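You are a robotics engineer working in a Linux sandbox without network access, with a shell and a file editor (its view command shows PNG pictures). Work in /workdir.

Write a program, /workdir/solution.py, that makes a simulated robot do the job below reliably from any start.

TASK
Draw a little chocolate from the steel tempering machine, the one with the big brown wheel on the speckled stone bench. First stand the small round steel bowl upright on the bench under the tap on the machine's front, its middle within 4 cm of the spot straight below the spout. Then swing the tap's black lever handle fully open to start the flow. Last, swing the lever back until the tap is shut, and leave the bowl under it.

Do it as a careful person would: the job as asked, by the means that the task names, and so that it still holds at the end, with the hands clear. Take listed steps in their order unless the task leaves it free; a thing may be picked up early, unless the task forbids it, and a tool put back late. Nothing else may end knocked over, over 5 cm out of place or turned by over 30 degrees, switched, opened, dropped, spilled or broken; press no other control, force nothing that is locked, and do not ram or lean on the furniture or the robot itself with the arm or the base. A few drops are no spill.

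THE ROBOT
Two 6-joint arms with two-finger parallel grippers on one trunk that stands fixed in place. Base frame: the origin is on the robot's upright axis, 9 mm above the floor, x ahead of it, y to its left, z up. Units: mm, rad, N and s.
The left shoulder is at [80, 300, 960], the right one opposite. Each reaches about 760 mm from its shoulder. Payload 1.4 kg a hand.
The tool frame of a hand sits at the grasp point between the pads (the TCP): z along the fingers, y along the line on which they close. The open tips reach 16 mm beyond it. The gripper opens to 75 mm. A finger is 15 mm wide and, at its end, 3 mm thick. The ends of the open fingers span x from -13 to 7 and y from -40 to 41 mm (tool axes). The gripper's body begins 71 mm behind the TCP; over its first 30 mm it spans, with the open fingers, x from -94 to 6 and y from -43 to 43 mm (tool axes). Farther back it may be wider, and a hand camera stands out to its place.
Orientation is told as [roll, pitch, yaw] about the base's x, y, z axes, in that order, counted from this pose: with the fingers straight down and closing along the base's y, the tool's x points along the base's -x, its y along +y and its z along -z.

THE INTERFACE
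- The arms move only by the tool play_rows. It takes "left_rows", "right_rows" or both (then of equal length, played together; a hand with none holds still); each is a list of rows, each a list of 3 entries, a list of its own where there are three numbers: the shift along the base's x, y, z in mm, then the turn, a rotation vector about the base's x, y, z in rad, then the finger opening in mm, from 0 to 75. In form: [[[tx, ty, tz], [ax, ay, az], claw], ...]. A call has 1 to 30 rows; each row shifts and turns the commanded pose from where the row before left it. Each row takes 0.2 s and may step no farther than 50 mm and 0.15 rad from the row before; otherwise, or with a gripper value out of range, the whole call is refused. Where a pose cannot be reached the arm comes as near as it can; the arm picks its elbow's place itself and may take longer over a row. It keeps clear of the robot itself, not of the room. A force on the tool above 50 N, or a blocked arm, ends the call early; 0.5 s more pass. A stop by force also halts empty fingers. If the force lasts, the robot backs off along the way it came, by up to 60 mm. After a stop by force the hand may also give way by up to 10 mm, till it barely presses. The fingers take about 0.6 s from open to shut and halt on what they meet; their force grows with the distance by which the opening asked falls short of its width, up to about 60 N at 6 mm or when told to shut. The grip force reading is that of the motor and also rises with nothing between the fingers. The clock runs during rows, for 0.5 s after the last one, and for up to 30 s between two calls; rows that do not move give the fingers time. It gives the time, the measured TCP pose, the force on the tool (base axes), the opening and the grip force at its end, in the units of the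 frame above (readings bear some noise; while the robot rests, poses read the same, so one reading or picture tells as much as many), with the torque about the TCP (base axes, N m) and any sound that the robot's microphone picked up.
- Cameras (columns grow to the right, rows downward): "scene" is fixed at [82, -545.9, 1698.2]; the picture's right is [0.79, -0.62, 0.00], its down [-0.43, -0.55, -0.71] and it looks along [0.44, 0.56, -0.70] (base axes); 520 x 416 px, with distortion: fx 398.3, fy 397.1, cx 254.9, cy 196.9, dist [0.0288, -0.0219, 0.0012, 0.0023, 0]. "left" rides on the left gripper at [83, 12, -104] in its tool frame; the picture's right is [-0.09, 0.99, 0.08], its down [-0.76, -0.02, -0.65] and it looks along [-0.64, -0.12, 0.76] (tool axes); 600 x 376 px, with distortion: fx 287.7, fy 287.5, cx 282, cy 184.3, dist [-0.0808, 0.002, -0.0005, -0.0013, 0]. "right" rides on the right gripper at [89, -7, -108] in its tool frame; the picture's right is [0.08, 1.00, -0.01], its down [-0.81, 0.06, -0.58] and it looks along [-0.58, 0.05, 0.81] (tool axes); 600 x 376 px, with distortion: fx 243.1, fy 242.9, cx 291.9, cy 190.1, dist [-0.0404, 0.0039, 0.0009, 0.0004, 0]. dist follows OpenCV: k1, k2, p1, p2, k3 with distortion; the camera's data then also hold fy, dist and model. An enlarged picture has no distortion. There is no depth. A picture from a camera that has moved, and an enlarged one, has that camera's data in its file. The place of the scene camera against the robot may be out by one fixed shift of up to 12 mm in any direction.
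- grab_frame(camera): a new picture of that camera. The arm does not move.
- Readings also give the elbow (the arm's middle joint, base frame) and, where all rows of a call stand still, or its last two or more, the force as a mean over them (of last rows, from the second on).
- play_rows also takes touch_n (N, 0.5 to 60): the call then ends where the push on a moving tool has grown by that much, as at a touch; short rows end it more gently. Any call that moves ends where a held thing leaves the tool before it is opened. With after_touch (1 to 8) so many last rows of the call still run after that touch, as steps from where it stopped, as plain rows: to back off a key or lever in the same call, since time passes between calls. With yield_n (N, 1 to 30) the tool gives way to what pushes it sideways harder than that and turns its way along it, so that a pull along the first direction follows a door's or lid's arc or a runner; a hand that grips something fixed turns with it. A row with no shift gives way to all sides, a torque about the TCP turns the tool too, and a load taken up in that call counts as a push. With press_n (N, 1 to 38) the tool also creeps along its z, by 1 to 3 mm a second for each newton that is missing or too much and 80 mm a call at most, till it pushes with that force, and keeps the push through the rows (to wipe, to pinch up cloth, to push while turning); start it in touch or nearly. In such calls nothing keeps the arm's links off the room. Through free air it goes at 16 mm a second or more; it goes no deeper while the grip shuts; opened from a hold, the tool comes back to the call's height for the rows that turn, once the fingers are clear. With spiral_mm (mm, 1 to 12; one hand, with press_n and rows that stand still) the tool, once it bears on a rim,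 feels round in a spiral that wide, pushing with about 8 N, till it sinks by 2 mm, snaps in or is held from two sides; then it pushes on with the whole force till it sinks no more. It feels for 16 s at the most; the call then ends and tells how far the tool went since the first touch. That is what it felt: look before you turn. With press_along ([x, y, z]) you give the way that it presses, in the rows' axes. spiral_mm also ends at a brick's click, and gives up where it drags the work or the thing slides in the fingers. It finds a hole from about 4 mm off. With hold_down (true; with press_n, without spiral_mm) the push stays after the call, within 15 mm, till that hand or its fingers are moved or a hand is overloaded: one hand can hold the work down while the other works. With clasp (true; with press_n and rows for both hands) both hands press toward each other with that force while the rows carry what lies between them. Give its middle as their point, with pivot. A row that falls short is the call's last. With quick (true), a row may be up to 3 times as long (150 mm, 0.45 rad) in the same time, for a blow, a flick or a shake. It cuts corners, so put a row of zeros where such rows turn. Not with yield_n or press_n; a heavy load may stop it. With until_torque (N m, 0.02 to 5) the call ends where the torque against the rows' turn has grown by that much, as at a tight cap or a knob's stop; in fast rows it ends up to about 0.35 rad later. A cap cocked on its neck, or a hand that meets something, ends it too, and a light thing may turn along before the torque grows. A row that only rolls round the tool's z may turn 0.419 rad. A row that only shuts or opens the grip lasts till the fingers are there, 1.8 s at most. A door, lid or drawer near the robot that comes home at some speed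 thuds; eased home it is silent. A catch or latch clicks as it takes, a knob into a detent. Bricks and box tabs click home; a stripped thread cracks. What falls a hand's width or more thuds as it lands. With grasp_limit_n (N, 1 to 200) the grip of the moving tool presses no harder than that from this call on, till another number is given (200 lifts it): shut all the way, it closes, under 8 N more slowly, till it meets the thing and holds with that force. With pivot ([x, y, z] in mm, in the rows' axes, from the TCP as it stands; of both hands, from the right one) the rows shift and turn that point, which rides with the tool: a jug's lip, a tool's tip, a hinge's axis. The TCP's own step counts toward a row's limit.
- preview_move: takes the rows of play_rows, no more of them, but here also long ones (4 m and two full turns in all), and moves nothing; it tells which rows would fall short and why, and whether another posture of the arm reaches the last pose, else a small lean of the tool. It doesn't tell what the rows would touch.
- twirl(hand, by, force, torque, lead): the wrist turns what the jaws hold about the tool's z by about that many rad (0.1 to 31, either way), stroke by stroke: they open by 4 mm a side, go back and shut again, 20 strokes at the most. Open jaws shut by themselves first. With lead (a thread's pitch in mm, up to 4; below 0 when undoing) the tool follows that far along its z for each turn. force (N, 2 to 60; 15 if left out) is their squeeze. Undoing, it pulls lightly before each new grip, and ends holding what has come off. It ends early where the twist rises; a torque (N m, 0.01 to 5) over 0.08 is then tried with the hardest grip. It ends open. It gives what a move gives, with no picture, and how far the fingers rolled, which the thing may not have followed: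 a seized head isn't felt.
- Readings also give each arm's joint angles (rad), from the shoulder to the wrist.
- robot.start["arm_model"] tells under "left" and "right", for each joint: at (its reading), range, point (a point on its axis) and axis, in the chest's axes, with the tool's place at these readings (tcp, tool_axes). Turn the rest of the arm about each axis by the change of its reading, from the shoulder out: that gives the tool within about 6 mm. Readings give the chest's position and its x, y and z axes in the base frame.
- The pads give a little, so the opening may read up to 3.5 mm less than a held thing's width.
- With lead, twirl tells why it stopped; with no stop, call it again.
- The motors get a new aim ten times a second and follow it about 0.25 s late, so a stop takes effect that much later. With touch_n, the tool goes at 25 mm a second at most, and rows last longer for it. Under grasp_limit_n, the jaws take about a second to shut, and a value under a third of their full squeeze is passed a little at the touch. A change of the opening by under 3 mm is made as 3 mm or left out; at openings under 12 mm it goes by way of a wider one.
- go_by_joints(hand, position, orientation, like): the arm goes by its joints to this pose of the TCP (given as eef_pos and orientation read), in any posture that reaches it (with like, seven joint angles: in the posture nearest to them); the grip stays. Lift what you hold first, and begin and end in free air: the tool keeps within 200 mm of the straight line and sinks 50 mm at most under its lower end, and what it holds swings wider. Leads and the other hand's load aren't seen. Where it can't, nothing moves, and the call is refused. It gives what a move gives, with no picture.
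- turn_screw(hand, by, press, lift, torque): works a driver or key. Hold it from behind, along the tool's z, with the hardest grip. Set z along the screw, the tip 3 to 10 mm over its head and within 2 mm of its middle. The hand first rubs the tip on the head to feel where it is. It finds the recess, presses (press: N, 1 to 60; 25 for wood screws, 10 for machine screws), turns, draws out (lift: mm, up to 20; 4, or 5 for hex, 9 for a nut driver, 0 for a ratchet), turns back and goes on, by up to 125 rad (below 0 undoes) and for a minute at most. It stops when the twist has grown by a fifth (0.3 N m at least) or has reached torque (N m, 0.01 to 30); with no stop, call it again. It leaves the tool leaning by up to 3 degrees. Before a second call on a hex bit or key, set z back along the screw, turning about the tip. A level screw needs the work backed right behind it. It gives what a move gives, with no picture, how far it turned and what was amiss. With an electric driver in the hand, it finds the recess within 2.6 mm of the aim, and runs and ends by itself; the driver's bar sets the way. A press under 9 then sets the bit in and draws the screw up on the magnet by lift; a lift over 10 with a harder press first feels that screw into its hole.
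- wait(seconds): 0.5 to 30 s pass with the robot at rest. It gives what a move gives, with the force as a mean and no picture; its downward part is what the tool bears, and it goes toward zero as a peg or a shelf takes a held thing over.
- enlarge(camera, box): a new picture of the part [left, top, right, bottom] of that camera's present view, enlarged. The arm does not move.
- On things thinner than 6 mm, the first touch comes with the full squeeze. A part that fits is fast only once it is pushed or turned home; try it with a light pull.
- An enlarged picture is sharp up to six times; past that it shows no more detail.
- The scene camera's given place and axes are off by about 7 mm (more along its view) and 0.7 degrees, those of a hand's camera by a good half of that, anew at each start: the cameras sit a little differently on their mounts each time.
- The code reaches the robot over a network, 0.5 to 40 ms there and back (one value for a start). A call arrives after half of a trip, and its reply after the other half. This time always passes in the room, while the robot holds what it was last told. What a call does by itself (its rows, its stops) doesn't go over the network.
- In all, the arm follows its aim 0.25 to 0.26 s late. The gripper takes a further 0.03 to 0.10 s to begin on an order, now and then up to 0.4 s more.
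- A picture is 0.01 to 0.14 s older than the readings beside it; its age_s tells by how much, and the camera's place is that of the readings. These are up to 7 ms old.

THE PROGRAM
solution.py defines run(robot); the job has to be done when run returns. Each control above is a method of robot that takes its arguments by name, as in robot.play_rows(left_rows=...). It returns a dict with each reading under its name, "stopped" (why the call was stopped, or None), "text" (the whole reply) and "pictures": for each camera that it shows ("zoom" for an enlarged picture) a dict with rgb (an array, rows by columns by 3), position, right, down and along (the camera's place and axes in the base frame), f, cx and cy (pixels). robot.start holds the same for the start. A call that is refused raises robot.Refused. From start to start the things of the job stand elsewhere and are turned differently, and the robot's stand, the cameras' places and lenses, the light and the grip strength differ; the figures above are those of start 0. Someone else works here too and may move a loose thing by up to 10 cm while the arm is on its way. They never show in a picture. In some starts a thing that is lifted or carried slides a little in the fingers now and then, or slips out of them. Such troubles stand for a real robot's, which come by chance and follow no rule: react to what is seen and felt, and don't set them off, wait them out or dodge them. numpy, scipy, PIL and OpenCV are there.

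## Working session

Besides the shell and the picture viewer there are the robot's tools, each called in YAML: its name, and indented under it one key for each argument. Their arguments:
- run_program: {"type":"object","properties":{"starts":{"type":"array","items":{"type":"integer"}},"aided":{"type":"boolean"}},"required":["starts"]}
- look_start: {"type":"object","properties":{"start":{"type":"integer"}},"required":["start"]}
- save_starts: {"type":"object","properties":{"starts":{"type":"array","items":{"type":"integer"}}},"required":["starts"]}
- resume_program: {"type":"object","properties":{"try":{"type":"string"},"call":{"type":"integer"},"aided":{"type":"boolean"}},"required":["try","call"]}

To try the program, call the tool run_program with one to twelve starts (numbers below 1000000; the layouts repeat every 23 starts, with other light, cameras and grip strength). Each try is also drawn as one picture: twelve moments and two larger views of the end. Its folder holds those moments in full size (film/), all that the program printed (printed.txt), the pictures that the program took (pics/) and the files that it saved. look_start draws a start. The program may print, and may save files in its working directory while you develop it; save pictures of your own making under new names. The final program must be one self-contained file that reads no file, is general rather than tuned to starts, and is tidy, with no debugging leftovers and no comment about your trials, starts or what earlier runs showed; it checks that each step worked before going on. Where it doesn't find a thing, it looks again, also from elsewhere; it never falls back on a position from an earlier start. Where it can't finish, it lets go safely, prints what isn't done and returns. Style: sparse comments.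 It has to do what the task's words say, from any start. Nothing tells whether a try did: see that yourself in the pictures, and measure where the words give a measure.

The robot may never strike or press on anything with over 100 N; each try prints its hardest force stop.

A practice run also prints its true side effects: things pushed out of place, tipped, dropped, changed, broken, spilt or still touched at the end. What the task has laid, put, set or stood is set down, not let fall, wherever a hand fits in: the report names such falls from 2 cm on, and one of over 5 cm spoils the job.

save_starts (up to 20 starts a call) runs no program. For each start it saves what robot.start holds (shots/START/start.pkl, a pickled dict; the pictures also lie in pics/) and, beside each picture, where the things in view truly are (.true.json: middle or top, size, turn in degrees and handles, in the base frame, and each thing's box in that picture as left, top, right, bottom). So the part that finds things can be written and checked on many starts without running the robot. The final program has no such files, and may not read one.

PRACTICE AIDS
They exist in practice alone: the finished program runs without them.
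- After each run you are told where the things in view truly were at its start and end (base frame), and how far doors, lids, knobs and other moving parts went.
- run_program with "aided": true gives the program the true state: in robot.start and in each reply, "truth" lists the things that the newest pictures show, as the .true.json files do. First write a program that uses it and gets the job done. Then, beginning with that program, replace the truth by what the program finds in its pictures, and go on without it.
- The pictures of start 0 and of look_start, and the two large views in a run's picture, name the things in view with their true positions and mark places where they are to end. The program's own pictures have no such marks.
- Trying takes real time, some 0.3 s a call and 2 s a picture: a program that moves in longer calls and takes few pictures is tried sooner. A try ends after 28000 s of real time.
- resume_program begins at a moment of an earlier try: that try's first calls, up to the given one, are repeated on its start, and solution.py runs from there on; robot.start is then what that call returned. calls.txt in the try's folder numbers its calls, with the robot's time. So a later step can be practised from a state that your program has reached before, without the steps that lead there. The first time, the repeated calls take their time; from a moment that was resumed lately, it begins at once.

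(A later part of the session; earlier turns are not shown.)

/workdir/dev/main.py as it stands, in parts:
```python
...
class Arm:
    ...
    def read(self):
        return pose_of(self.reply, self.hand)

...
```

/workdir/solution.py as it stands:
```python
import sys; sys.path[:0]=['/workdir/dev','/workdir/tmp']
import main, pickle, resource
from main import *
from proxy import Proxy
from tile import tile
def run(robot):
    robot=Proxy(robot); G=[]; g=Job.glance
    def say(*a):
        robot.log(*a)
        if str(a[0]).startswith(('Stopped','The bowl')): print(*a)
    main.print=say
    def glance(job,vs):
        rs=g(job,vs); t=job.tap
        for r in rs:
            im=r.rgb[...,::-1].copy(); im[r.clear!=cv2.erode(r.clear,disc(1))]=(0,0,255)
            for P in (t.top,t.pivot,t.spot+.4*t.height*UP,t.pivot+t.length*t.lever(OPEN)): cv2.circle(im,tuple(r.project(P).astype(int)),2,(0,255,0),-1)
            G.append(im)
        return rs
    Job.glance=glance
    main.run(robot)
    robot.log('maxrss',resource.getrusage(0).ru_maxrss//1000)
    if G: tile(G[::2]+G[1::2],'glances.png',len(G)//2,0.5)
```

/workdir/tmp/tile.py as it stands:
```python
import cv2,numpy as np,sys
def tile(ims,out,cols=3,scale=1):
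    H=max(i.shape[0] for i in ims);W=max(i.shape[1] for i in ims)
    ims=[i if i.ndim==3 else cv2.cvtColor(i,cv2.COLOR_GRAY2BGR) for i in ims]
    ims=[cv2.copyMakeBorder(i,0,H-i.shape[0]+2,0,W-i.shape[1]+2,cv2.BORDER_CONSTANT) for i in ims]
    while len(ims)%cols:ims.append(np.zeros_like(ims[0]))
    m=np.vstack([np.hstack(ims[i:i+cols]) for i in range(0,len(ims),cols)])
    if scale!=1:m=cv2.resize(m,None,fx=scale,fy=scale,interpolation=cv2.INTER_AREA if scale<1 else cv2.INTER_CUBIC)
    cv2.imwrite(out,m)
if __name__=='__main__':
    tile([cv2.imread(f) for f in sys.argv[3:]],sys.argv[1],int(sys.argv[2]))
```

```bash
cd /workdir && cat src/f_arm.py; ls runs | tail -12; cat dev/sum.sh; cat dev/proxy.py
```

```text
class Arm:
    """p and R are the pose last commanded, as the motors count; flaw and drift lead from there to the true pose."""

    def __init__(self, robot, hand):
        self.robot, self.hand, self.reply = robot, hand, robot.start
        self.p, self.R = self.read()
        self.opening = 75.0
        self.lens = View.of(robot.start["pictures"][hand])
        self.eye = (self.R.T @ (self.lens.p - self.p), self.R.T @ self.lens.R)
        self.flaw, self.drift = np.zeros(12), np.zeros(3)

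    def read(self):
        return pose_of(self.reply, self.hand)

    def width(self):
        return self.reply[self.hand + "_opening"]

    def force(self):
        return np.array(self.reply[self.hand + "_force"])

    def joints(self):
        return inverse(self.hand, self.p, self.R)[0]

    def pose(self):
        p, R = forward(self.hand, inverse(self.hand, *self.read())[0] + self.flaw[:6])
        return p + self.drift, R

    def solve(self, p, R):
        return inverse(self.hand, p - self.drift, R, self.flaw[:6])[:2]

    def nearest(self, p, R, push=(0, 0, 0)):
        """The joints that come nearest to the pose and there, being soft, bear with the given force."""
        q = inverse(self.hand, p - self.drift, R, self.flaw[:6], LIMITS[2, 0] + 0.03 - BEND + self.flaw[2])[0]
        levers = (forward(self.hand, q + 1e-4 * np.eye(6))[0] - forward(self.hand, q)[0]) / 1e-4
        return np.clip(q + np.clip(levers @ push / STIFFNESS, -0.16, 0.16), *(0.99 * LIMITS.T))

    def camera_pose(self, q):
        p, R = forward(self.hand, q + self.flaw[:6])
        return p + R @ (self.eye[0] + self.flaw[6:9]), R @ turn(self.flaw[9:]) @ self.eye[1]

    def play(self, poses, step, opening=None):
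        """Plays the poses and tells whether the arm got through them."""
        if opening is not None:
            self.opening = float(opening)
        rows = []
        for p, R in poses:
            shift, twist = p - self.p, rotvec(R @ self.R.T)
            n = int(max(1, np.ceil(np.linalg.norm(shift) / step), np.ceil(np.linalg.norm(twist) / 0.145)))
            rows += [[(shift / n).tolist(), (twist / n).tolist(), self.opening]] * n
            self.p, self.R = p, R
        with suppress(self.robot.Refused):
            for i in range(0, len(rows), 30):
                self.reply = self.robot.play_rows(**{self.hand + "_rows": rows[i:i + 30]})
                if self.reply["stopped"] or "out of reach" in self.reply["text"]:
                    break
            else:
                return True
        self.anchor()
        return False

    def anchor(self):
        """Commands the pose that the arm is in, after a move that ended at an unknown one."""
        self.p, self.R = self.read()
        place, axes, joints = (self.reply[f"{self.hand}_{key}"] for key in ("eef_pos", "orientation", "joint angles"))
        with suppress(self.robot.Refused):
            self.reply = self.robot.go_by_joints(hand=self.hand, position=place, orientation=axes, like=joints)

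    def swing(self, *goals, opening=None):
        if np.linalg.norm(self.read()[0] - self.p) > 20:
            self.anchor()
        start, poses = self.joints(), []
        for q in goals:
            n = 1 + int(np.linalg.norm(q - start) / 0.12)
            poses += zip(*forward(self.hand, np.linspace(start, q, n + 1)[1:]))
            start = q
        return self.play(poses + poses[-1:], 48.0, opening)

    def move(self, poses, step=15.0, push=(0, 0, 0)):
        return self.play([forward(self.hand, self.nearest(p, R, push)) for p, R in poses], step)

    def settle(self, p, R, step=12.0):
        """Goes to the pose and makes up for what friction holds the arm back."""
        lag = np.zeros(3)
        for _ in range(3):
            if not self.move([(p + lag, R)], step):
                return False
            if np.linalg.norm(p - self.pose()[0]) < 2.5:
                break
            lag = np.clip(lag + p - self.pose()[0], -12, 12)
        return True

    def ease(self):
        """Takes most of the push off what the hand bears on."""
        self.play([forward(self.hand, 0.85 * inverse(self.hand, *self.read())[0] + 0.15 * self.joints())], 20.0)

    def fingers(self, opening):
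        for _ in range(2):
            if self.play([(self.p, self.R)] * 3, 1.0, opening):
                break
        return self.width()

    def travel(self, room, q, opening):
        return self.swing(room.route(self, q), q, opening=opening)

    def high_postures(self, yaw, targets):
        """Postures well above the bench, each with its camera's place and which of the targets that takes in."""
        h, w = self.lens.rgb.shape[:2]
        for swing, bend, roll in product(np.arange(-1.2, 1.21, 0.2), np.arange(-1.2, 1.21, 0.2), (-1.95, -1.55, 1.55, 1.95)):
            q = np.array([swing, -0.12, 0.7, 1.48, bend, roll])
            p, R = forward(self.hand, q + self.flaw[:6])
            view = View(self.lens.rgb[:1, :1], self.lens.f, self.lens.centre, *self.camera_pose(q))
            ends = np.array([p, view.p])
            bounds = np.array([heading(yaw), heading(yaw + np.pi / 2), [0, -SIDE[self.hand], 0], [-1, 0, 0]])
            if (ends @ bounds.T < [480, SIDE_WALL - 40, -20, -30]).all():
                uv, tip = view.project(targets), view.project(p + 16 * R[:, 2])
                inside = np.minimum(uv, [w, min(h, tip[1] + 0.35 * view.f)] - uv).min(-1)
                inside = np.minimum(inside, np.abs(uv[:, 0] - tip[0]) - 0.8 * (uv[:, 1] - tip[1]))
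                yield q, view.p, np.clip(inside / 30, 0, 1)

    def lookouts(self, yaw, count):
        """High postures that between them take in the bench and the tap."""
        frame = Frame(yaw, 0.0, BENCH_GUESS)
        targets = np.r_[frame.grid((470, 570, 670, 770), np.linspace(-330, 510, 13), (-60, 70)).reshape(-1, 3),
                        frame.grid([680], np.linspace(-200, 150, 8), (120, 210, 300, 390)).reshape(-1, 3)]
        options, chosen = list(self.high_postures(yaw, targets)), []

        def gain(option):
            _, eye, seen = option
            new = np.prod([1 - s * np.interp(np.linalg.norm(eye - e), [0, 300], [0.95, 0.5]) for _, e, s in chosen], 0)
            return np.sum(seen * new / np.linalg.norm(targets - eye, axis=1))

        for _ in range(count):
            chosen.append(max(options, key=gain))
        return [q for q, _, _ in chosen]

    def watch_posture(self, tap, worker, ready):
        """A high posture, clear of the other arm, that shows the tap and the bowl from the side."""
        targets = tap.spot + np.array(list(product((-70, 50), (-60, 60), (30, tap.height)))) @ tap.frame.axes
        centres, radii = balls(worker.hand, *forward(worker.hand, np.linspace(PARKED, ready, 6)), GAPE, worker.eye[0])

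        def worth(option):
            q, eye, seen = option
            mine, sizes = balls(self.hand, *forward(self.hand, q), 0, self.eye[0])
            gap = np.min(np.linalg.norm(centres[:, :, None] - mine, axis=-1) - radii[:, None] - sizes)
            sight = tap.pivot - eye
            return seen.mean() + 400 * abs(sight @ tap.frame.left) / (sight @ sight) - max(150 - gap, 0) / 40

        return max(self.high_postures(tap.frame.yaw, targets), key=worth)[0]
019_start2
019_start3
019_start5
019_start9
020_start230
020_start231
020_start234
020_start236
020_start238
020_start247
020_start248
020_start251
for d in runs/$1_start*; do echo "== $d $(grep -h maxrss $d/log.txt)"; awk '/^   lever/{printf "%s:%s(%s) ",$2,$3,$4; next} /^(bowl|close|tap|lever|REFUSED|Stopped)/{print substr($0,1,110)} /^plan/{print $1,$2,$3,$4,$5} /ANCHOR/{print "\n  " substr(prev,1,260) "\n  " $0} {prev=$0}' $d/log.txt | sed -E 's/([0-9]\.[0-9]{2})[0-9]+/\1/g'; done
import numpy as np, time, sys
np.set_printoptions(precision=1,suppress=True,linewidth=220)
class Proxy:
    def __init__(s,robot):
        s._r=robot; s.start=robot.start; s.Refused=robot.Refused; s.f=open('log.txt','w'); s.n=0; s.t0=time.time()
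    def log(s,*a): print(*a,file=s.f,flush=True)
    def truth(s,name):
        for c in ('scene','left','right'):
            for t in s.grab_frame(camera=c).get('truth',[]):
                if t['name'].endswith(name): return t
    def __getattr__(s,name):
        fn=getattr(s._r,name)
        def call(**k):
            try: r=fn(**k); s.n+=1
            except s.Refused as e: s.log('REFUSED',name,e); raise
            if name=='go_by_joints': s.log(s.n,'ANCHOR',k['position'],r[k['hand']+'_eef_pos'],r['stopped'])
            if name=='play_rows':
                h='left' if 'left_rows' in k else 'right'; rows=k[h+'_rows']
                fr=sys._getframe(1); names=[]
                while fr and len(names)<4: names.append(fr.f_code.co_name); fr=fr.f_back
                arm=sys._getframe(1).f_locals.get('self')
                s.log(s.n,'t%.1f'%r['t'],h,'<'.join(names[1:]),len(rows),np.array(r[h+'_eef_pos']),'lag',np.array(r[h+'_eef_pos'])-arm.p,'F',np.array(r[h+'_force']),r[h+'_opening'],r[h+'_grasp_force'],r['stopped'] or '',*[l for l in r['text'].split('\n') if not l.startswith(('left_','right_','t:','chest','left joints','right joints'))])
            return r
        return call
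```

```bash
cd /workdir && cat runs/020_start231/log.txt | cut -c1-220 | head -70; echo ------; grep -v '^ *\(go_by\|enlarge\)' runs/020_start247/log.txt | cut -c1-220 | head -90
```

```text
1 t4.5 left swing<raise_arms<do 20 [ 261.4  299.2 1253.2] lag [ 0.5 -0.8 -2.5] F [-0.5  1.2 -4.4] 0.0 40.5 
2 t9.1 right swing<raise_arms<do 20 [ 260.1 -300.7 1251.6] lag [-0.8 -0.7 -4.1] F [ 0.3  0.4 -3.9] 0.0 41.1 
12 t14.1 left swing<survey<place_bowl 17 [ 206.5   51.  1340.7] lag [-1.1 -0.5 -3. ] F [-0.1  1.5 -3.7] 0.0 41.1 
22 t21.4 left swing<survey<place_bowl 30 [ 339.3  234.1 1374.1] lag [ 1.5  0.1 -1. ] F [-1.8 -1.  -1.2] 0.0 41.4 
23 t22.1 left swing<survey<place_bowl 1 [ 339.3  234.2 1374.2] lag [ 1.5  0.2 -0.9] F [-0.4 -1.4 -0.5] 0.0 40.9 
33 t25.4 left swing<survey<place_bowl 11 [ 330.3  421.  1360.2] lag [ 0.1 -0.9  1. ] F [ 0.9 -0.9  0.6] 0.0 40.8 
43 t30.3 left swing<survey<place_bowl 19 [ 260.5  300.  1255.8] lag [-0.4  0.   0.1] F [0.9 1.3 1.9] 0.0 40.9 
44 t35.5 right swing<survey<place_bowl 22 [ 268.7 -119.7 1382.4] lag [ 0.6 -2.9 -3.6] F [ 0.4 -1.6 -2.3] 0.0 41.1 
54 t39.6 right swing<survey<place_bowl 15 [ 347.8 -275.2 1342.4] lag [ 0.2  0.6 -2. ] F [ 0.3  1.  -0.4] 0.0 41.3 
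64 t46.3 right swing<survey<place_bowl 28 [ 226.4  -66.1 1345.3] lag [ 0.1 -0.5 -1. ] F [ 1.3 -0.6  1.8] 0.0 40.8 
74 t50.7 right swing<survey<place_bowl 17 [ 261.6 -301.1 1256. ] lag [ 0.7 -1.1  0.3] F [-1.2  2.6  2.8] 0.0 40.9 
bowl [-75.2  82.2   0. ] 61.15452131351942 66.75489264514398
plan left [1593.23, 0.9, -1.0] [[588.7020408778254, 157.8166789161715, 981.7363656554849, 3.839724354387525], [659.7668945952177, 97.78280707793184, 981.7363656554849, 3.839724354387525]]
75 t65.9 left swing<travel<carry 13 [ 502.3  156.5 1107.3] lag [-3.8  1.3  4.6] F [-1.3  0.6  1.6] 49.7 0.1 
close 2 [-0.6  0.1  0. ] [0.57, 0.66]
94 t69.8 left move<settle<lift_along 3 [ 513.6  148.9 1086.3] lag [-2.1  1.9  6.1] F [-0.3 -0.8  2.1] 49.7 0.1 
95 t70.5 left move<settle<lift_along 1 [ 516.1  146.7 1079. ] lag [-1.7  1.5  4.9] F [0.2 1.8 2.5] 49.7 0.0 
96 t72.0 left move<settle<lift_along 5 [ 542.8  126.2 1037.7] lag [1.  1.6 6.2] F [0.5 0.4 1.1] 49.7 0.1 
97 t72.8 left move<settle<lift_along 1 [ 541.5  123.9 1029.2] lag [0.7 0.9 3.9] F [2.5 0.5 1.8] 49.7 0.1 
98 t74.3 left fingers<lift_along<carry 3 [ 540.5  123.8 1025.3] lag [-0.3  0.8  0. ] F [-2.5  1.   1. ] 5.9 55.0 
99 t77.6 left move<lift_along<carry 14 [ 609.3   65.8 1052.1] lag [-4.6  1.  -6. ] F [-12.9   4.1  -7.2] 5.9 55.4 
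100 t78.9 left move<settle<lift_along 4 [ 613.    64.2 1027.1] lag [-0.9 -0.6 -4.9] F [ 7.  -2.7  4.1] 5.9 55.2 
101 t79.8 left move<settle<lift_along 1 [ 610.4   66.4 1030.2] lag [-4.4  1.  -6.7] F [-15.1   5.8  -7.7] 5.9 54.8 
102 t80.5 left move<settle<lift_along 1 [ 614.4   64.8 1033.8] lag [-3.8  1.1 -5. ] F [-10.8   4.4  -5.6] 5.9 54.9 
103 t82.7 left fingers<lift_along<carry 3 [ 609.6   66.5 1030.1] lag [-8.6  2.8 -8.7] F [-4.3  1.3 -1.6] 40.0 0.1 
104 t84.5 left move<lift_along<carry 6 [ 576.3   96.5 1097.1] lag [ 2.3 -1.7 -4.6] F [-2.6  0.3 -2.6] 40.0 0.0 
105 t87.8 left swing<travel<<genexpr> 13 [ 262.6  300.8 1256.6] lag [1.7 0.8 0.9] F [0.2 1.1 2.7] 40.0 0.0 
115 t92.3 left swing<survey<place_bowl 17 [ 226.4   66.4 1345.7] lag [ 0.1  0.8 -0.6] F [0.8 0.1 0.1] 0.0 42.1 
125 t99.6 left swing<survey<place_bowl 30 [ 338.8  232.8 1375.1] lag [ 1.  -1.2 -0. ] F [-1.6 -0.7 -3.3] 0.0 42.2 
126 t100.3 left swing<survey<place_bowl 1 [ 338.8  232.8 1375.1] lag [ 1.  -1.2 -0. ] F [-0.3 -0.1 -3.5] 0.0 42.4 
136 t103.5 left swing<survey<place_bowl 11 [ 330.3  422.3 1358.3] lag [ 0.1  0.4 -0.9] F [ 0.8 -1.2  2.3] 0.0 41.6 
146 t108.4 left swing<survey<place_bowl 19 [ 262.7  298.3 1258.6] lag [ 1.8 -1.7  2.9] F [0.1 1.  1.7] 0.0 42.0 
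147 t113.5 right swing<survey<place_bowl 22 [ 269.5 -119.9 1384.1] lag [ 1.4 -3.1 -1.9] F [ 1.6 -0.2  2.1] 0.0 41.0 
157 t117.7 right swing<survey<place_bowl 15 [ 349.7 -275.2 1342.4] lag [ 2.1  0.6 -2. ] F [0.6 0.9 2.8] 0.0 41.6 
167 t124.4 right swing<survey<place_bowl 28 [ 225.9  -65.7 1344.5] lag [-0.4 -0.1 -1.8] F [1.1 0.6 4.3] 0.0 40.8 
177 t129.0 right swing<survey<place_bowl 17 [ 262.8 -297.4 1256.1] lag [1.9 2.6 0.4] F [0.8 1.5 2.4] 0.0 41.1 
bowl [-15.9  22.    0. ] 61.47645382438998 66.55325444219714
lever left [-0.15, -0.3, 0.2]
178 t145.0 right swing<draw<do 16 [ 341.2 -243.6 1347.6] lag [ 0.8 -1.1 -0.7] F [1.  0.1 5.8] 0.0 41.0 
199 t152.3 left swing<travel<draw 18 [ 613.4  100.8 1239.1] lag [-1.4  0.7  4.6] F [-5.1  3.5 -1.8] 49.7 0.0 
close 2 [-0.7 -0.   0. ] [0.51, 0.42]
202 t153.5 left move<settle<work_lever 1 [ 613.3  100.9 1239.2] lag [-1.5  0.8  4.7] F [-2.   1.4 -0.1] 49.7 0.1 
203 t154.3 left move<settle<work_lever 1 [ 614.4  100.7 1236.9] lag [-2.   1.5  7.1] F [0.8 0.5 1.7] 49.7 0.0 
204 t155.0 left move<settle<work_lever 1 [ 614.8  100.6 1234.5] lag [-2.   2.   7.1] F [ 0.8 -0.2  3.1] 49.7 0.1 
205 t156.9 left move<settle<work_lever 7 [ 684.3   85.7 1252.6] lag [-3.7 -1.3  6.6] F [-9.4  4.  -5.4] 49.7 0.0 
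206 t157.6 left move<settle<work_lever 1 [ 687.    87.6 1251. ] lag [-4.7 -0.7 11.5] F [ 1.1 -0.2  3.8] 49.7 0.0 
207 t158.4 left move<settle<work_lever 1 [ 690.    87.4 1239.8] lag [-2.8 -0.4  5.3] F [ 0.2 -0.5  1.8] 49.7 0.1 
208 t159.7 left fingers<work_lever<draw 3 [ 690.4   87.9 1240. ] lag [-2.4  0.1  5.5] F [ 2.  -2.3  3.8] 15.9 54.9 
209 t161.6 left move<swing_lever<work_lever 7 [ 649.5   81.9 1226.6] lag [11.6 21.3  9.2] F [18.1 -3.7  4.2] 16.2 55.1 
   lever 8 51.6 19
210 t162.5 left move<swing_lever<work_lever 1 [ 645.8   80.8 1223.4] lag [14.4 30.6 12. ] F [19.3 -1.9  3. ] 16.2 54.8 
   lever 12 57.0 20
211 t163.2 left move<swing_lever<work_lever 1 [ 643.    79.8 1220.4] lag [18.5 39.9 15. ] F [17.8  0.1  3.8] 16.2 54.7 
   lever 16 61.4 18
212 t163.9 left move<swing_lever<work_lever 1 [ 641.9   79.2 1220.7] lag [24.6 49.4 21.6] F [31.4 -2.6 10.5] 16.2 55.3 
   lever 20 61.7 33
213 t166.4 left move<swing_lever<work_lever 10 [ 689.8   90.7 1238.9] lag [-16.7 -19.5  11.2] F [-18.4   2.3  -0.5] 15.9 54.7 
   lever 8 -2.9 19
214 t167.4 left move<swing_lever<work_lever 2 [ 692.9   91.3 1238.6] lag [-22.9 -31.   20.4] F [-21.6   2.4  -1. ] 15.9 54.7 
   lever 12 -7.0 22
215 t168.3 left move<swing_lever<work_lever 2 [ 693.4   92.3 1237.7] lag [-31.3 -42.3  29.4] F [-25.5   0.2  -0.3] 15.9 55.2 
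   lever 16 -7.9 26
216 t169.4 left ease<work_lever<draw 3 [ 691.    89.6 1239.4] lag [-7.4 -8.8  6. ] F [-12.4   2.7  -0.5] 15.9 54.6 
217 t171.6 left fingers<work_lever<draw 3 [ 690.    88.2 1240. ] lag [ -8.4 -10.2   6.6] F [ 0.1 -0.9  0.1] 50.0 0.2 
218 t172.9 left move<work_lever<draw 4 [ 619.9   97.8 1227.9] lag [ 3.7 -2.4 -4. ] F [ 8.6 -3.1  5.1] 50.0 0.1 
219 t177.2 left swing<travel<<genexpr> 18 [ 261.5  298.4 1257.3] lag [ 0.6 -1.6  1.6] F [ 0.7 -0.6 -3.5] 50.0 0.0 
tap True True [[0.0, 0.42], [0.0, 0.7]]
close 2 [-0.7  0.5  0. ] [0.56, 0.38]
222 t181.4 right swing<draw<do 16 [ 261.6 -299.1 1256.4] lag [0.7 0.9 0.7] F [ 0.4  1.3 -0.6] 0.0 40.9 
The bowl stands under the tap with chocolate in it, and the tap is shut.
------
1 t6.5 left swing<raise_arms<do 30 [ 258.   339.1 1256. ] lag [-2.9 39.1  0.3] F [-0.9  0.5 -5.6] 0.0 41.9 
2 t7.8 left swing<raise_arms<do 3 [ 260.3  299.5 1255.4] lag [-0.6 -0.5 -0.3] F [ 0.   3.4 -1.3] 0.0 41.3 
3 t12.3 right swing<raise_arms<do 20 [ 260.  -300.  1254.1] lag [-0.9  0.  -1.6] F [-0.1  0.1  1. ] 0.0 42.6 
13 t17.2 left swing<survey<place_bowl 19 [ 354.1  326.  1360.9] lag [-0.5 -1.1  0.7] F [-0.4  0.1 -5. ] 0.0 41.9 
23 t19.5 left swing<survey<place_bowl 7 [ 339.2  333.1 1356.5] lag [-0.5 -0.6  1.4] F [ 1.3 -1.6  3.8] 0.0 41.6 
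33 t25.8 left swing<survey<place_bowl 27 [ 292.9  378.7 1399.2] lag [-0.2 -0.4 -0.4] F [ 0.4  2.3 -3.8] 0.0 41.0 
43 t30.3 left swing<survey<place_bowl 18 [ 261.2  299.3 1256.5] lag [ 0.3 -0.7  0.8] F [-0.2 -1.7  2.5] 0.0 41.5 
44 t35.2 right swing<survey<place_bowl 21 [ 315.4 -209.  1391.8] lag [-0.  -0.2 -1.6] F [-0.4  4.5 -3.9] 0.0 42.0 
54 t39.7 right swing<survey<place_bowl 18 [ 230.7  -63.1 1365.5] lag [ 0.4  0.5 -1.3] F [ 1.9 -1.2 -3.6] 0.0 42.4 
64 t46.6 right swing<survey<place_bowl 30 [ 175.4  -92.1 1390.2] lag [ -1.9   9.8 -25.2] F [-0.9  1.5  0.4] 0.0 42.0 
65 t47.9 right swing<survey<place_bowl 4 [ 177.5 -101.4 1414.5] lag [ 0.2  0.5 -0.9] F [ 1.1 -2.5  5. ] 0.0 42.4 
75 t52.4 right swing<survey<place_bowl 18 [ 261.  -298.4 1256.8] lag [0.1 1.6 1.1] F [ 0.2  1.  -0.5] 0.0 42.0 
bowl [-68.5 327.6   0. ] 56.654379253988594 62.50687720763714
plan left [4329.43, 0.55, -1.0] [[188.5562751078259, 600.8733267925031, 910.0391985444095, 4.71238898038469], [473.48784295335963, 429.5477822063932, 910.0391985444095, 4.363323129985823]]
76 t70.8 left swing<travel<carry 24 [ 154.9  539.9 1037.7] lag [-1.3 -2.4 -2.3] F [ 1.9 -5.3 -4.2] 49.8 0.0 
close 2 [-0.7  0.3  0. ] [0.5, 0.6]
95 t74.6 left move<settle<lift_along 2 [ 167.1  539.8 1019.1] lag [-0.4 -0.4 -0. ] F [-0.7  4.4  2. ] 49.8 0.1 
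96 t76.3 left move<settle<lift_along 6 [189.6 546.6 964.3] lag [-0.9 -1.1  4.2] F [-0.7  0.2  2.5] 49.8 0.0 
97 t77.0 left move<settle<lift_along 1 [190.5 547.7 960. ] lag [-0.8 -1.1  4. ] F [0.6 1.4 3. ] 49.8 0.0 
98 t78.3 left fingers<lift_along<carry 3 [190.6 548.2 959.8] lag [-0.7 -0.6  3.8] F [-0.5  0.6  0.9] 0.0 42.0 
99 t80.0 left fingers<lift_along<carry 3 [190.6 548.5 959.1] lag [-0.7 -0.3  3.1] F [-0.8 -0.2  0.1] 40.0 0.0 
100 t81.9 left move<lift_along<carry 7 [ 156.8  536.4 1040.2] lag [-0.6 -1.3 -2.7] F [ 0.5 -2.4 -4.4] 40.0 0.0 
101 t87.2 left swing<travel<<genexpr> 23 [ 262.2  298.4 1256.6] lag [ 1.3 -1.6  0.9] F [ 0.8 -1.3  3.9] 40.0 0.0 
111 t92.2 left swing<survey<place_bowl 19 [ 354.2  325.4 1360.6] lag [-0.4 -1.7  0.4] F [-0.7  0.9 -4. ] 0.0 42.0 
121 t94.7 left swing<survey<place_bowl 7 [ 339.2  332.8 1355.6] lag [-0.5 -0.9  0.5] F [0.5 0.1 4.3] 0.0 42.3 
131 t101.1 left swing<survey<place_bowl 27 [ 327.8  327.7 1371.6] lag [-0.7 -0.1 -0. ] F [-0.2 -0.1  0.6] 0.0 42.1 
141 t105.2 left swing<survey<place_bowl 16 [ 260.1  298.5 1255.8] lag [-0.8 -1.5  0.1] F [-0.6 -2.3  2.9] 0.0 42.5 
142 t110.1 right swing<survey<place_bowl 21 [ 251.7  -90.1 1372.3] lag [-0.3 -1.4 -2.8] F [ 1.  -1.1 -1.5] 0.0 41.4 
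152 t115.3 right swing<survey<place_bowl 21 [ 323.4 -260.2 1374.4] lag [ 0.5  0.1 -2.4] F [ 0.7 -0.2  1.4] 0.0 42.2 
162 t122.2 right swing<survey<place_bowl 30 [ 131.7  -40.  1371.8] lag [ 0.3 -0.3  0.2] F [-0.1 -1.5 -4.8] 0.0 42.2 
172 t126.7 right swing<survey<place_bowl 17 [ 261.6 -299.  1256.6] lag [0.7 1.  0.9] F [-0.5  3.1 -4. ] 0.0 42.1 
bowl [-27.  243.9   0. ] 56.9850395525885 61.51068227523867
plan left [4609.01, 0.3, 1.0] [[279.03369318680814, 577.6001256681337, 910.0391985444095, 2.96705972839036], [438.3463314531768, 367.41023985490887, 910.0391985444095, 2.96705972839036]]
173 t145.1 left swing<travel<carry 17 [ 217.1  570.5 1049. ] lag [ 0.9 -0.3  2.9] F [ 0.  -1.6  0. ] 49.5 0.0 
close 2 [ 0.2 -0.3  0. ] [0.36, 0.68]
192 t148.9 left move<settle<lift_along 3 [ 220.7  570.7 1024.3] lag [-0.9 -0.9  2.9] F [-1.1  0.8  1.7] 49.5 0.1 
193 t149.6 left move<settle<lift_along 1 [ 221.   571.6 1021.6] lag [-1.5 -0.8  3.1] F [-0.8 -1.8 -0.3] 49.5 0.1 
194 t151.3 left move<settle<lift_along 6 [231.1 582.3 962. ] lag [-1.1 -0.7  3.9] F [-1.5 -3.3 -0.5] 49.5 0.0 
195 t152.1 left move<settle<lift_along 1 [231.9 583.3 958.1] lag [-1.4 -0.4  4. ] F [-1.9 -1.3  0.7] 49.5 0.1 
196 t153.6 left fingers<lift_along<carry 3 [231.3 583.7 957.1] lag [-2. -0.  3.] F [-0.9  0.5  0.8] 5.3 55.2 
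197 t160.1 left move<lift_along<carry 30 [146.5 417.1 988.6] lag [-244.2   45.7    4.6] F [-1.8  1.6 -0.9] 5.3 54.4 
198 t166.4 left move<lift_along<carry 29 [385.6 369.4 981.2] lag [-5.1 -2.  -2.8] F [ 0.3 -2.2 -0.5] 5.3 54.7 
199 t167.7 left move<settle<lift_along 4 [387.4 370.3 960.9] lag [-3.4 -1.1  2.9] F [ 0.8 -0.4 -0.2] 5.3 55.0 
200 t168.4 left move<settle<lift_along 1 [390.2 371.  955.9] lag [-4.  -1.5  0.8] F [ 1.8 -0.7  1.1] 5.3 55.5 
201 t169.9 left fingers<lift_along<carry 3 [391.1 371.5 955.8] lag [-3.1 -1.   0.7] F [-1.4 -0.4 -0.1] 40.3 0.1 
202 t171.8 left move<lift_along<carry 7 [ 375.1  355.3 1040.9] lag [-1.1  0.  -5.2] F [-0.6  1.4 -2.9] 40.3 0.0 
203 t175.4 left swing<travel<<genexpr> 15 [ 261.4  299.2 1255.2] lag [ 0.5 -0.8 -0.5] F [-0.4 -1.  -2.2] 40.3 0.0 
213 t180.5 left swing<survey<place_bowl 19 [ 353.5  325.1 1361.1] lag [-1.1 -2.   0.9] F [-0.1  0.3 -4.7] 0.0 39.5 
223 t182.7 left swing<survey<place_bowl 7 [ 338.8  332.8 1356.5] lag [-0.9 -0.9  1.4] F [-0.9  1.  -4.6] 0.0 39.7 
233 t188.9 left swing<survey<place_bowl 27 [ 327.9  327.5 1372.1] lag [-0.6 -0.3  0.5] F [0.3 1.5 2.8] 0.0 39.3 
243 t193.0 left swing<survey<place_bowl 16 [ 261.6  299.2 1258.9] lag [ 0.7 -0.8  3.2] F [ 1.4 -2.   1.7] 0.0 39.2 
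244 t197.9 right swing<survey<place_bowl 21 [ 252.   -88.9 1373.4] lag [ 0.  -0.2 -1.7] F [ 0.4 -1.8 -3.5] 0.0 42.3 
254 t203.0 right swing<survey<place_bowl 21 [ 323.  -259.8 1375.8] lag [ 0.1  0.5 -1. ] F [ 0.5 -0.9  2.5] 0.0 42.3 
264 t209.8 right swing<survey<place_bowl 30 [ 131.8  -38.5 1371.2] lag [ 0.4  1.2 -0.4] F [1.7 0.  3.3] 0.0 42.8 
274 t214.1 right swing<survey<place_bowl 17 [ 260.6 -299.  1255.2] lag [-0.3  1.  -0.5] F [0.8 3.  4.2] 0.0 42.1 
bowl [-80.8 -19.8   0. ] 57.5722279008704 60.83005366329792
plan left [1278.02, -0.3, -1.0] [[443.5080273758717, 364.4918279729152, 910.0391985444095, 2.96705972839036], [473.48784295335963, 429.5477822063932, 910.0391985444095, 3.141592653589793]]
275 t230.6 left swing<travel<carry 17 [ 378.1  353.6 1048.9] lag [-1.3 -2.4  3.6] F [ 0.  -1.1  2.1] 50.0 0.0 
close 2 [-0.4  0.4  0. ] [0.52, 0.71]
294 t233.9 left move<settle<lift_along 3 [ 382.3  359.6 1021.3] lag [-1.1 -2.6  3.9] F [-0.1 -0.5  2.4] 50.0 0.1 
295 t234.6 left move<settle<lift_along 1 [ 383.3  362.4 1017.8] lag [-1.2 -2.4  4.4] F [-0.1 -0.8  2.4] 50.0 0.0 
296 t236.3 left move<settle<lift_along 6 [394.  372.5 959.2] lag [ 0.  -0.9  5.3] F [ 0.1 -0.3  1.6] 50.0 0.1 
297 t237.0 left move<settle<lift_along 1 [394.5 373.3 953.6] lag [ 0.5 -1.   5. ] F [ 0.3 -1.2  2.7] 50.0 0.1 
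298 t238.7 left fingers<lift_along<carry 3 [394.9 373.3 952.5] lag [ 0.9 -1.   3.9] F [ 0.5 -0.5  3.2] 8.0 54.5 
299 t241.5 left move<lift_along<carry 11 [417.3 426.3 976.5] lag [-6.2 -3.  -2.5] F [-6.3 -1.8 -3.1] 4.9 55.0 
300 t242.8 left move<settle<lift_along 4 [423.9 428.  962.6] lag [ 0.3 -1.3  9.7] F [ 3.6 -0.7  5.3] 4.9 55.1 
301 t243.7 left move<settle<lift_along 2 [425.8 429.3 961. ] lag [ 2.6 -1.3 17.8] F [ 0.  -1.9  7.2] 4.9 54.9 
302 t244.4 left move<settle<lift_along 1 [425.3 429.3 960.6] lag [ 4.2 -1.3 19.7] F [ 0.  -2.6  9.9] 4.9 55.1 
303 t245.7 left fingers<lift_along<carry 3 [424.7 430.1 951.1] lag [ 3.6 -0.5 10.2] F [ 1.3 -0.5  3.1] 40.0 0.1 
304 t247.6 left move<lift_along<carry 7 [ 411.3  410.9 1034.5] lag [-0.1 -0.5 -6.8] F [ 0.4  0.8 -2.9] 40.0 0.2 
305 t252.0 left swing<travel<<genexpr> 19 [ 261.2  298.3 1255.4] lag [ 0.3 -1.7 -0.3] F [-0.2 -1.  -3.3] 40.0 0.0 
315 t256.9 left swing<survey<place_bowl 19 [ 353.   324.8 1360.7] lag [-1.6 -2.3  0.5] F [-0.3  1.1 -4.2] 0.0 41.8 
325 t259.2 left swing<survey<place_bowl 7 [ 339.3  331.9 1355.4] lag [-0.4 -1.8  0.3] F [1.3 0.5 4.8] 0.0 41.6 
335 t265.4 left swing<survey<place_bowl 27 [ 328.1  327.3 1371.7] lag [-0.4 -0.5  0.1] F [ 1.3 -1.8  7.3] 0.0 41.8 
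345 t269.5 left swing<survey<place_bowl 16 [ 260.7  299.6 1256. ] lag [-0.2 -0.4  0.3] F [-0.1 -0.5  1. ] 0.0 42.2 
346 t274.4 right swing<survey<place_bowl 21 [ 252.2  -87.6 1374.8] lag [ 0.2  1.1 -0.3] F [ 1.8 -1.4 -4.5] 0.0 42.9 
356 t279.4 right swing<survey<place_bowl 21 [ 322.6 -259.9 1375.6] lag [-0.3  0.4 -1.2] F [0.9 0.1 2.7] 0.0 42.6 
366 t286.3 right swing<survey<place_bowl 30 [ 131.7  -39.2 1371.6] lag [ 0.3  0.5 -0. ] F [ 0.4 -0.6  0.9] 0.0 41.9 
376 t290.6 right swing<survey<place_bowl 17 [ 261.6 -298.2 1257.2] lag [0.7 1.8 1.5] F [0.9 0.9 5. ] 0.0 42.1 
bowl [-16.6 -13.6   0. ] 57.79442651349439 60.741328685729016
lever left [0.0, 0.0, 0.2]
377 t307.3 right swing<draw<do 20 [ 310.4 -156.8 1369.6] lag [ 0.4 -0.1 -1.8] F [-0.3 -2.1 -5.1] 0.0 42.3 
398 t314.7 left swing<travel<draw 21 [ 446.4  390.6 1156.8] lag [-1.2 -2.   4.1] F [-1.2 -0.2  0.8] 49.5 0.1 
close 2 [0.1 0.3 0. ] [0.49, 0.54]
401 t315.8 left move<settle<work_lever 1 [ 446.4  390.6 1156.8] lag [-1.2 -2.   4.1] F [-0.7 -0.7  1.6] 49.5 0.0 
402 t316.6 left move<settle<work_lever 1 [ 447.9  392.  1152.6] lag [-0.9 -2.6  3.9] F [-0.7 -1.   1.7] 49.5 0.0 
403 t318.5 left move<settle<work_lever 7 [ 492.5  448.4 1147.3] lag [-4.1 -2.1 -3.8] F [-4.8  0.4 -2.1] 49.5 0.0 
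404 t319.2 left move<settle<work_lever 1 [ 497.6  449.7 1154.2] lag [-3.1 -3.  -0.7] F [-4.  -1.  -2.1] 49.5 0.1 
405 t319.9 left move<settle<work_lever 1 [ 497.5  451.2 1153.9] lag [-2.3 -2.3  2.1] F [ 0.4 -0.1  1.1] 49.5 0.1 
406 t321.2 left fingers<work_lever<draw 3 [ 497.3  451.5 1152.4] lag [-2.5 -2.   0.6] F [-1.2 -1.8  0.1] 15.1 55.1 
```

```bash
cd /workdir && grep -v '#DEBUG$' dev/main.py > solution.py && python - <<'E'
import ast,re,collections
src=open('solution.py').read()
t=ast.parse(src)
names=collections.Counter(re.findall(r'[A-Za-z_][A-Za-z_0-9]*',src))
defs=[]
for n in ast.walk(t):
    if isinstance(n,(ast.FunctionDef,ast.ClassDef)): defs.append(n.name)
    if isinstance(n,ast.Name) and isinstance(n.ctx,ast.Store): defs.append(n.id)
    if isinstance(n,ast.Attribute) and isinstance(n.ctx,ast.Store): defs.append(n.attr)
    if isinstance(n,ast.alias): defs.append(n.asname or n.name)
print('once:',[d for d in set(defs) if names[d]<2])
# unused locals / args
for f in ast.walk(t):
    if isinstance(f,ast.FunctionDef):
        st={n.id for n in ast.walk(f) if isinstance(n,ast.Name) and isinstance(n.ctx,ast.Store)}|{a.arg for a in f.args.args}
        ld={n.id for n in ast.walk(f) if isinstance(n,ast.Name) and isinstance(n.ctx,ast.Load)}
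        u=st-ld-{'_','self'}
        if u: print(f.name,u)
# attributes stored but never loaded
sa={n.attr for n in ast.walk(t) if isinstance(n,ast.Attribute) and isinstance(n.ctx,ast.Store)}
la={n.attr for n in ast.walk(t) if isinstance(n,ast.Attribute) and isinstance(n.ctx,ast.Load)}
print('attr',sa-la)
print(len(src.splitlines()),'lines, longest',max(map(len,src.splitlines())))
E
grep -n '#\|print(\|open(\|import ' solution.py; python -c "import solution"; free -m
```

```text
once: []
attr set()
1093 lines, longest 141
2:from contextlib import suppress
3:from itertools import product
5:import cv2
6:import numpy as np
7:from scipy import ndimage
8:from scipy.optimize import least_squares, minimize
9:from scipy.sparse import coo_matrix
10:from scipy.sparse.csgraph import dijkstra
11:from scipy.spatial import cKDTree
12:from scipy.spatial.transform import Rotation as Rot
19:STIFFNESS = np.repeat([80e3, 10e3], 3)  # N mm a radian
20:FLAW = np.repeat([0.04, 0.04, 3.0, 0.005], 3)  # likely errors of the joints, and of the camera's place and turn
24:WALL, LIFT, GAPE = 0.2, 26.0, 50.0  # slope of the bowl's wall, carrying height, opening of the fingers
25:OPEN, STAND_OFF, BITE = 0.87, 75.0, 5.0  # the lever's swing; how far before it the hand pauses, and beyond it grips
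1091:        print(f"Stopped because {trouble}. Not done:", "; ".join(step for step, done in steps.items() if not done) or "clearing the hands")
1093:        print("The bowl stands under the tap with chocolate in it, and the tap is shut.")
               total        used        free      shared  buff/cache   available
Mem:            3983         395        3392          13         441        3588
Swap:              0           0           0
```

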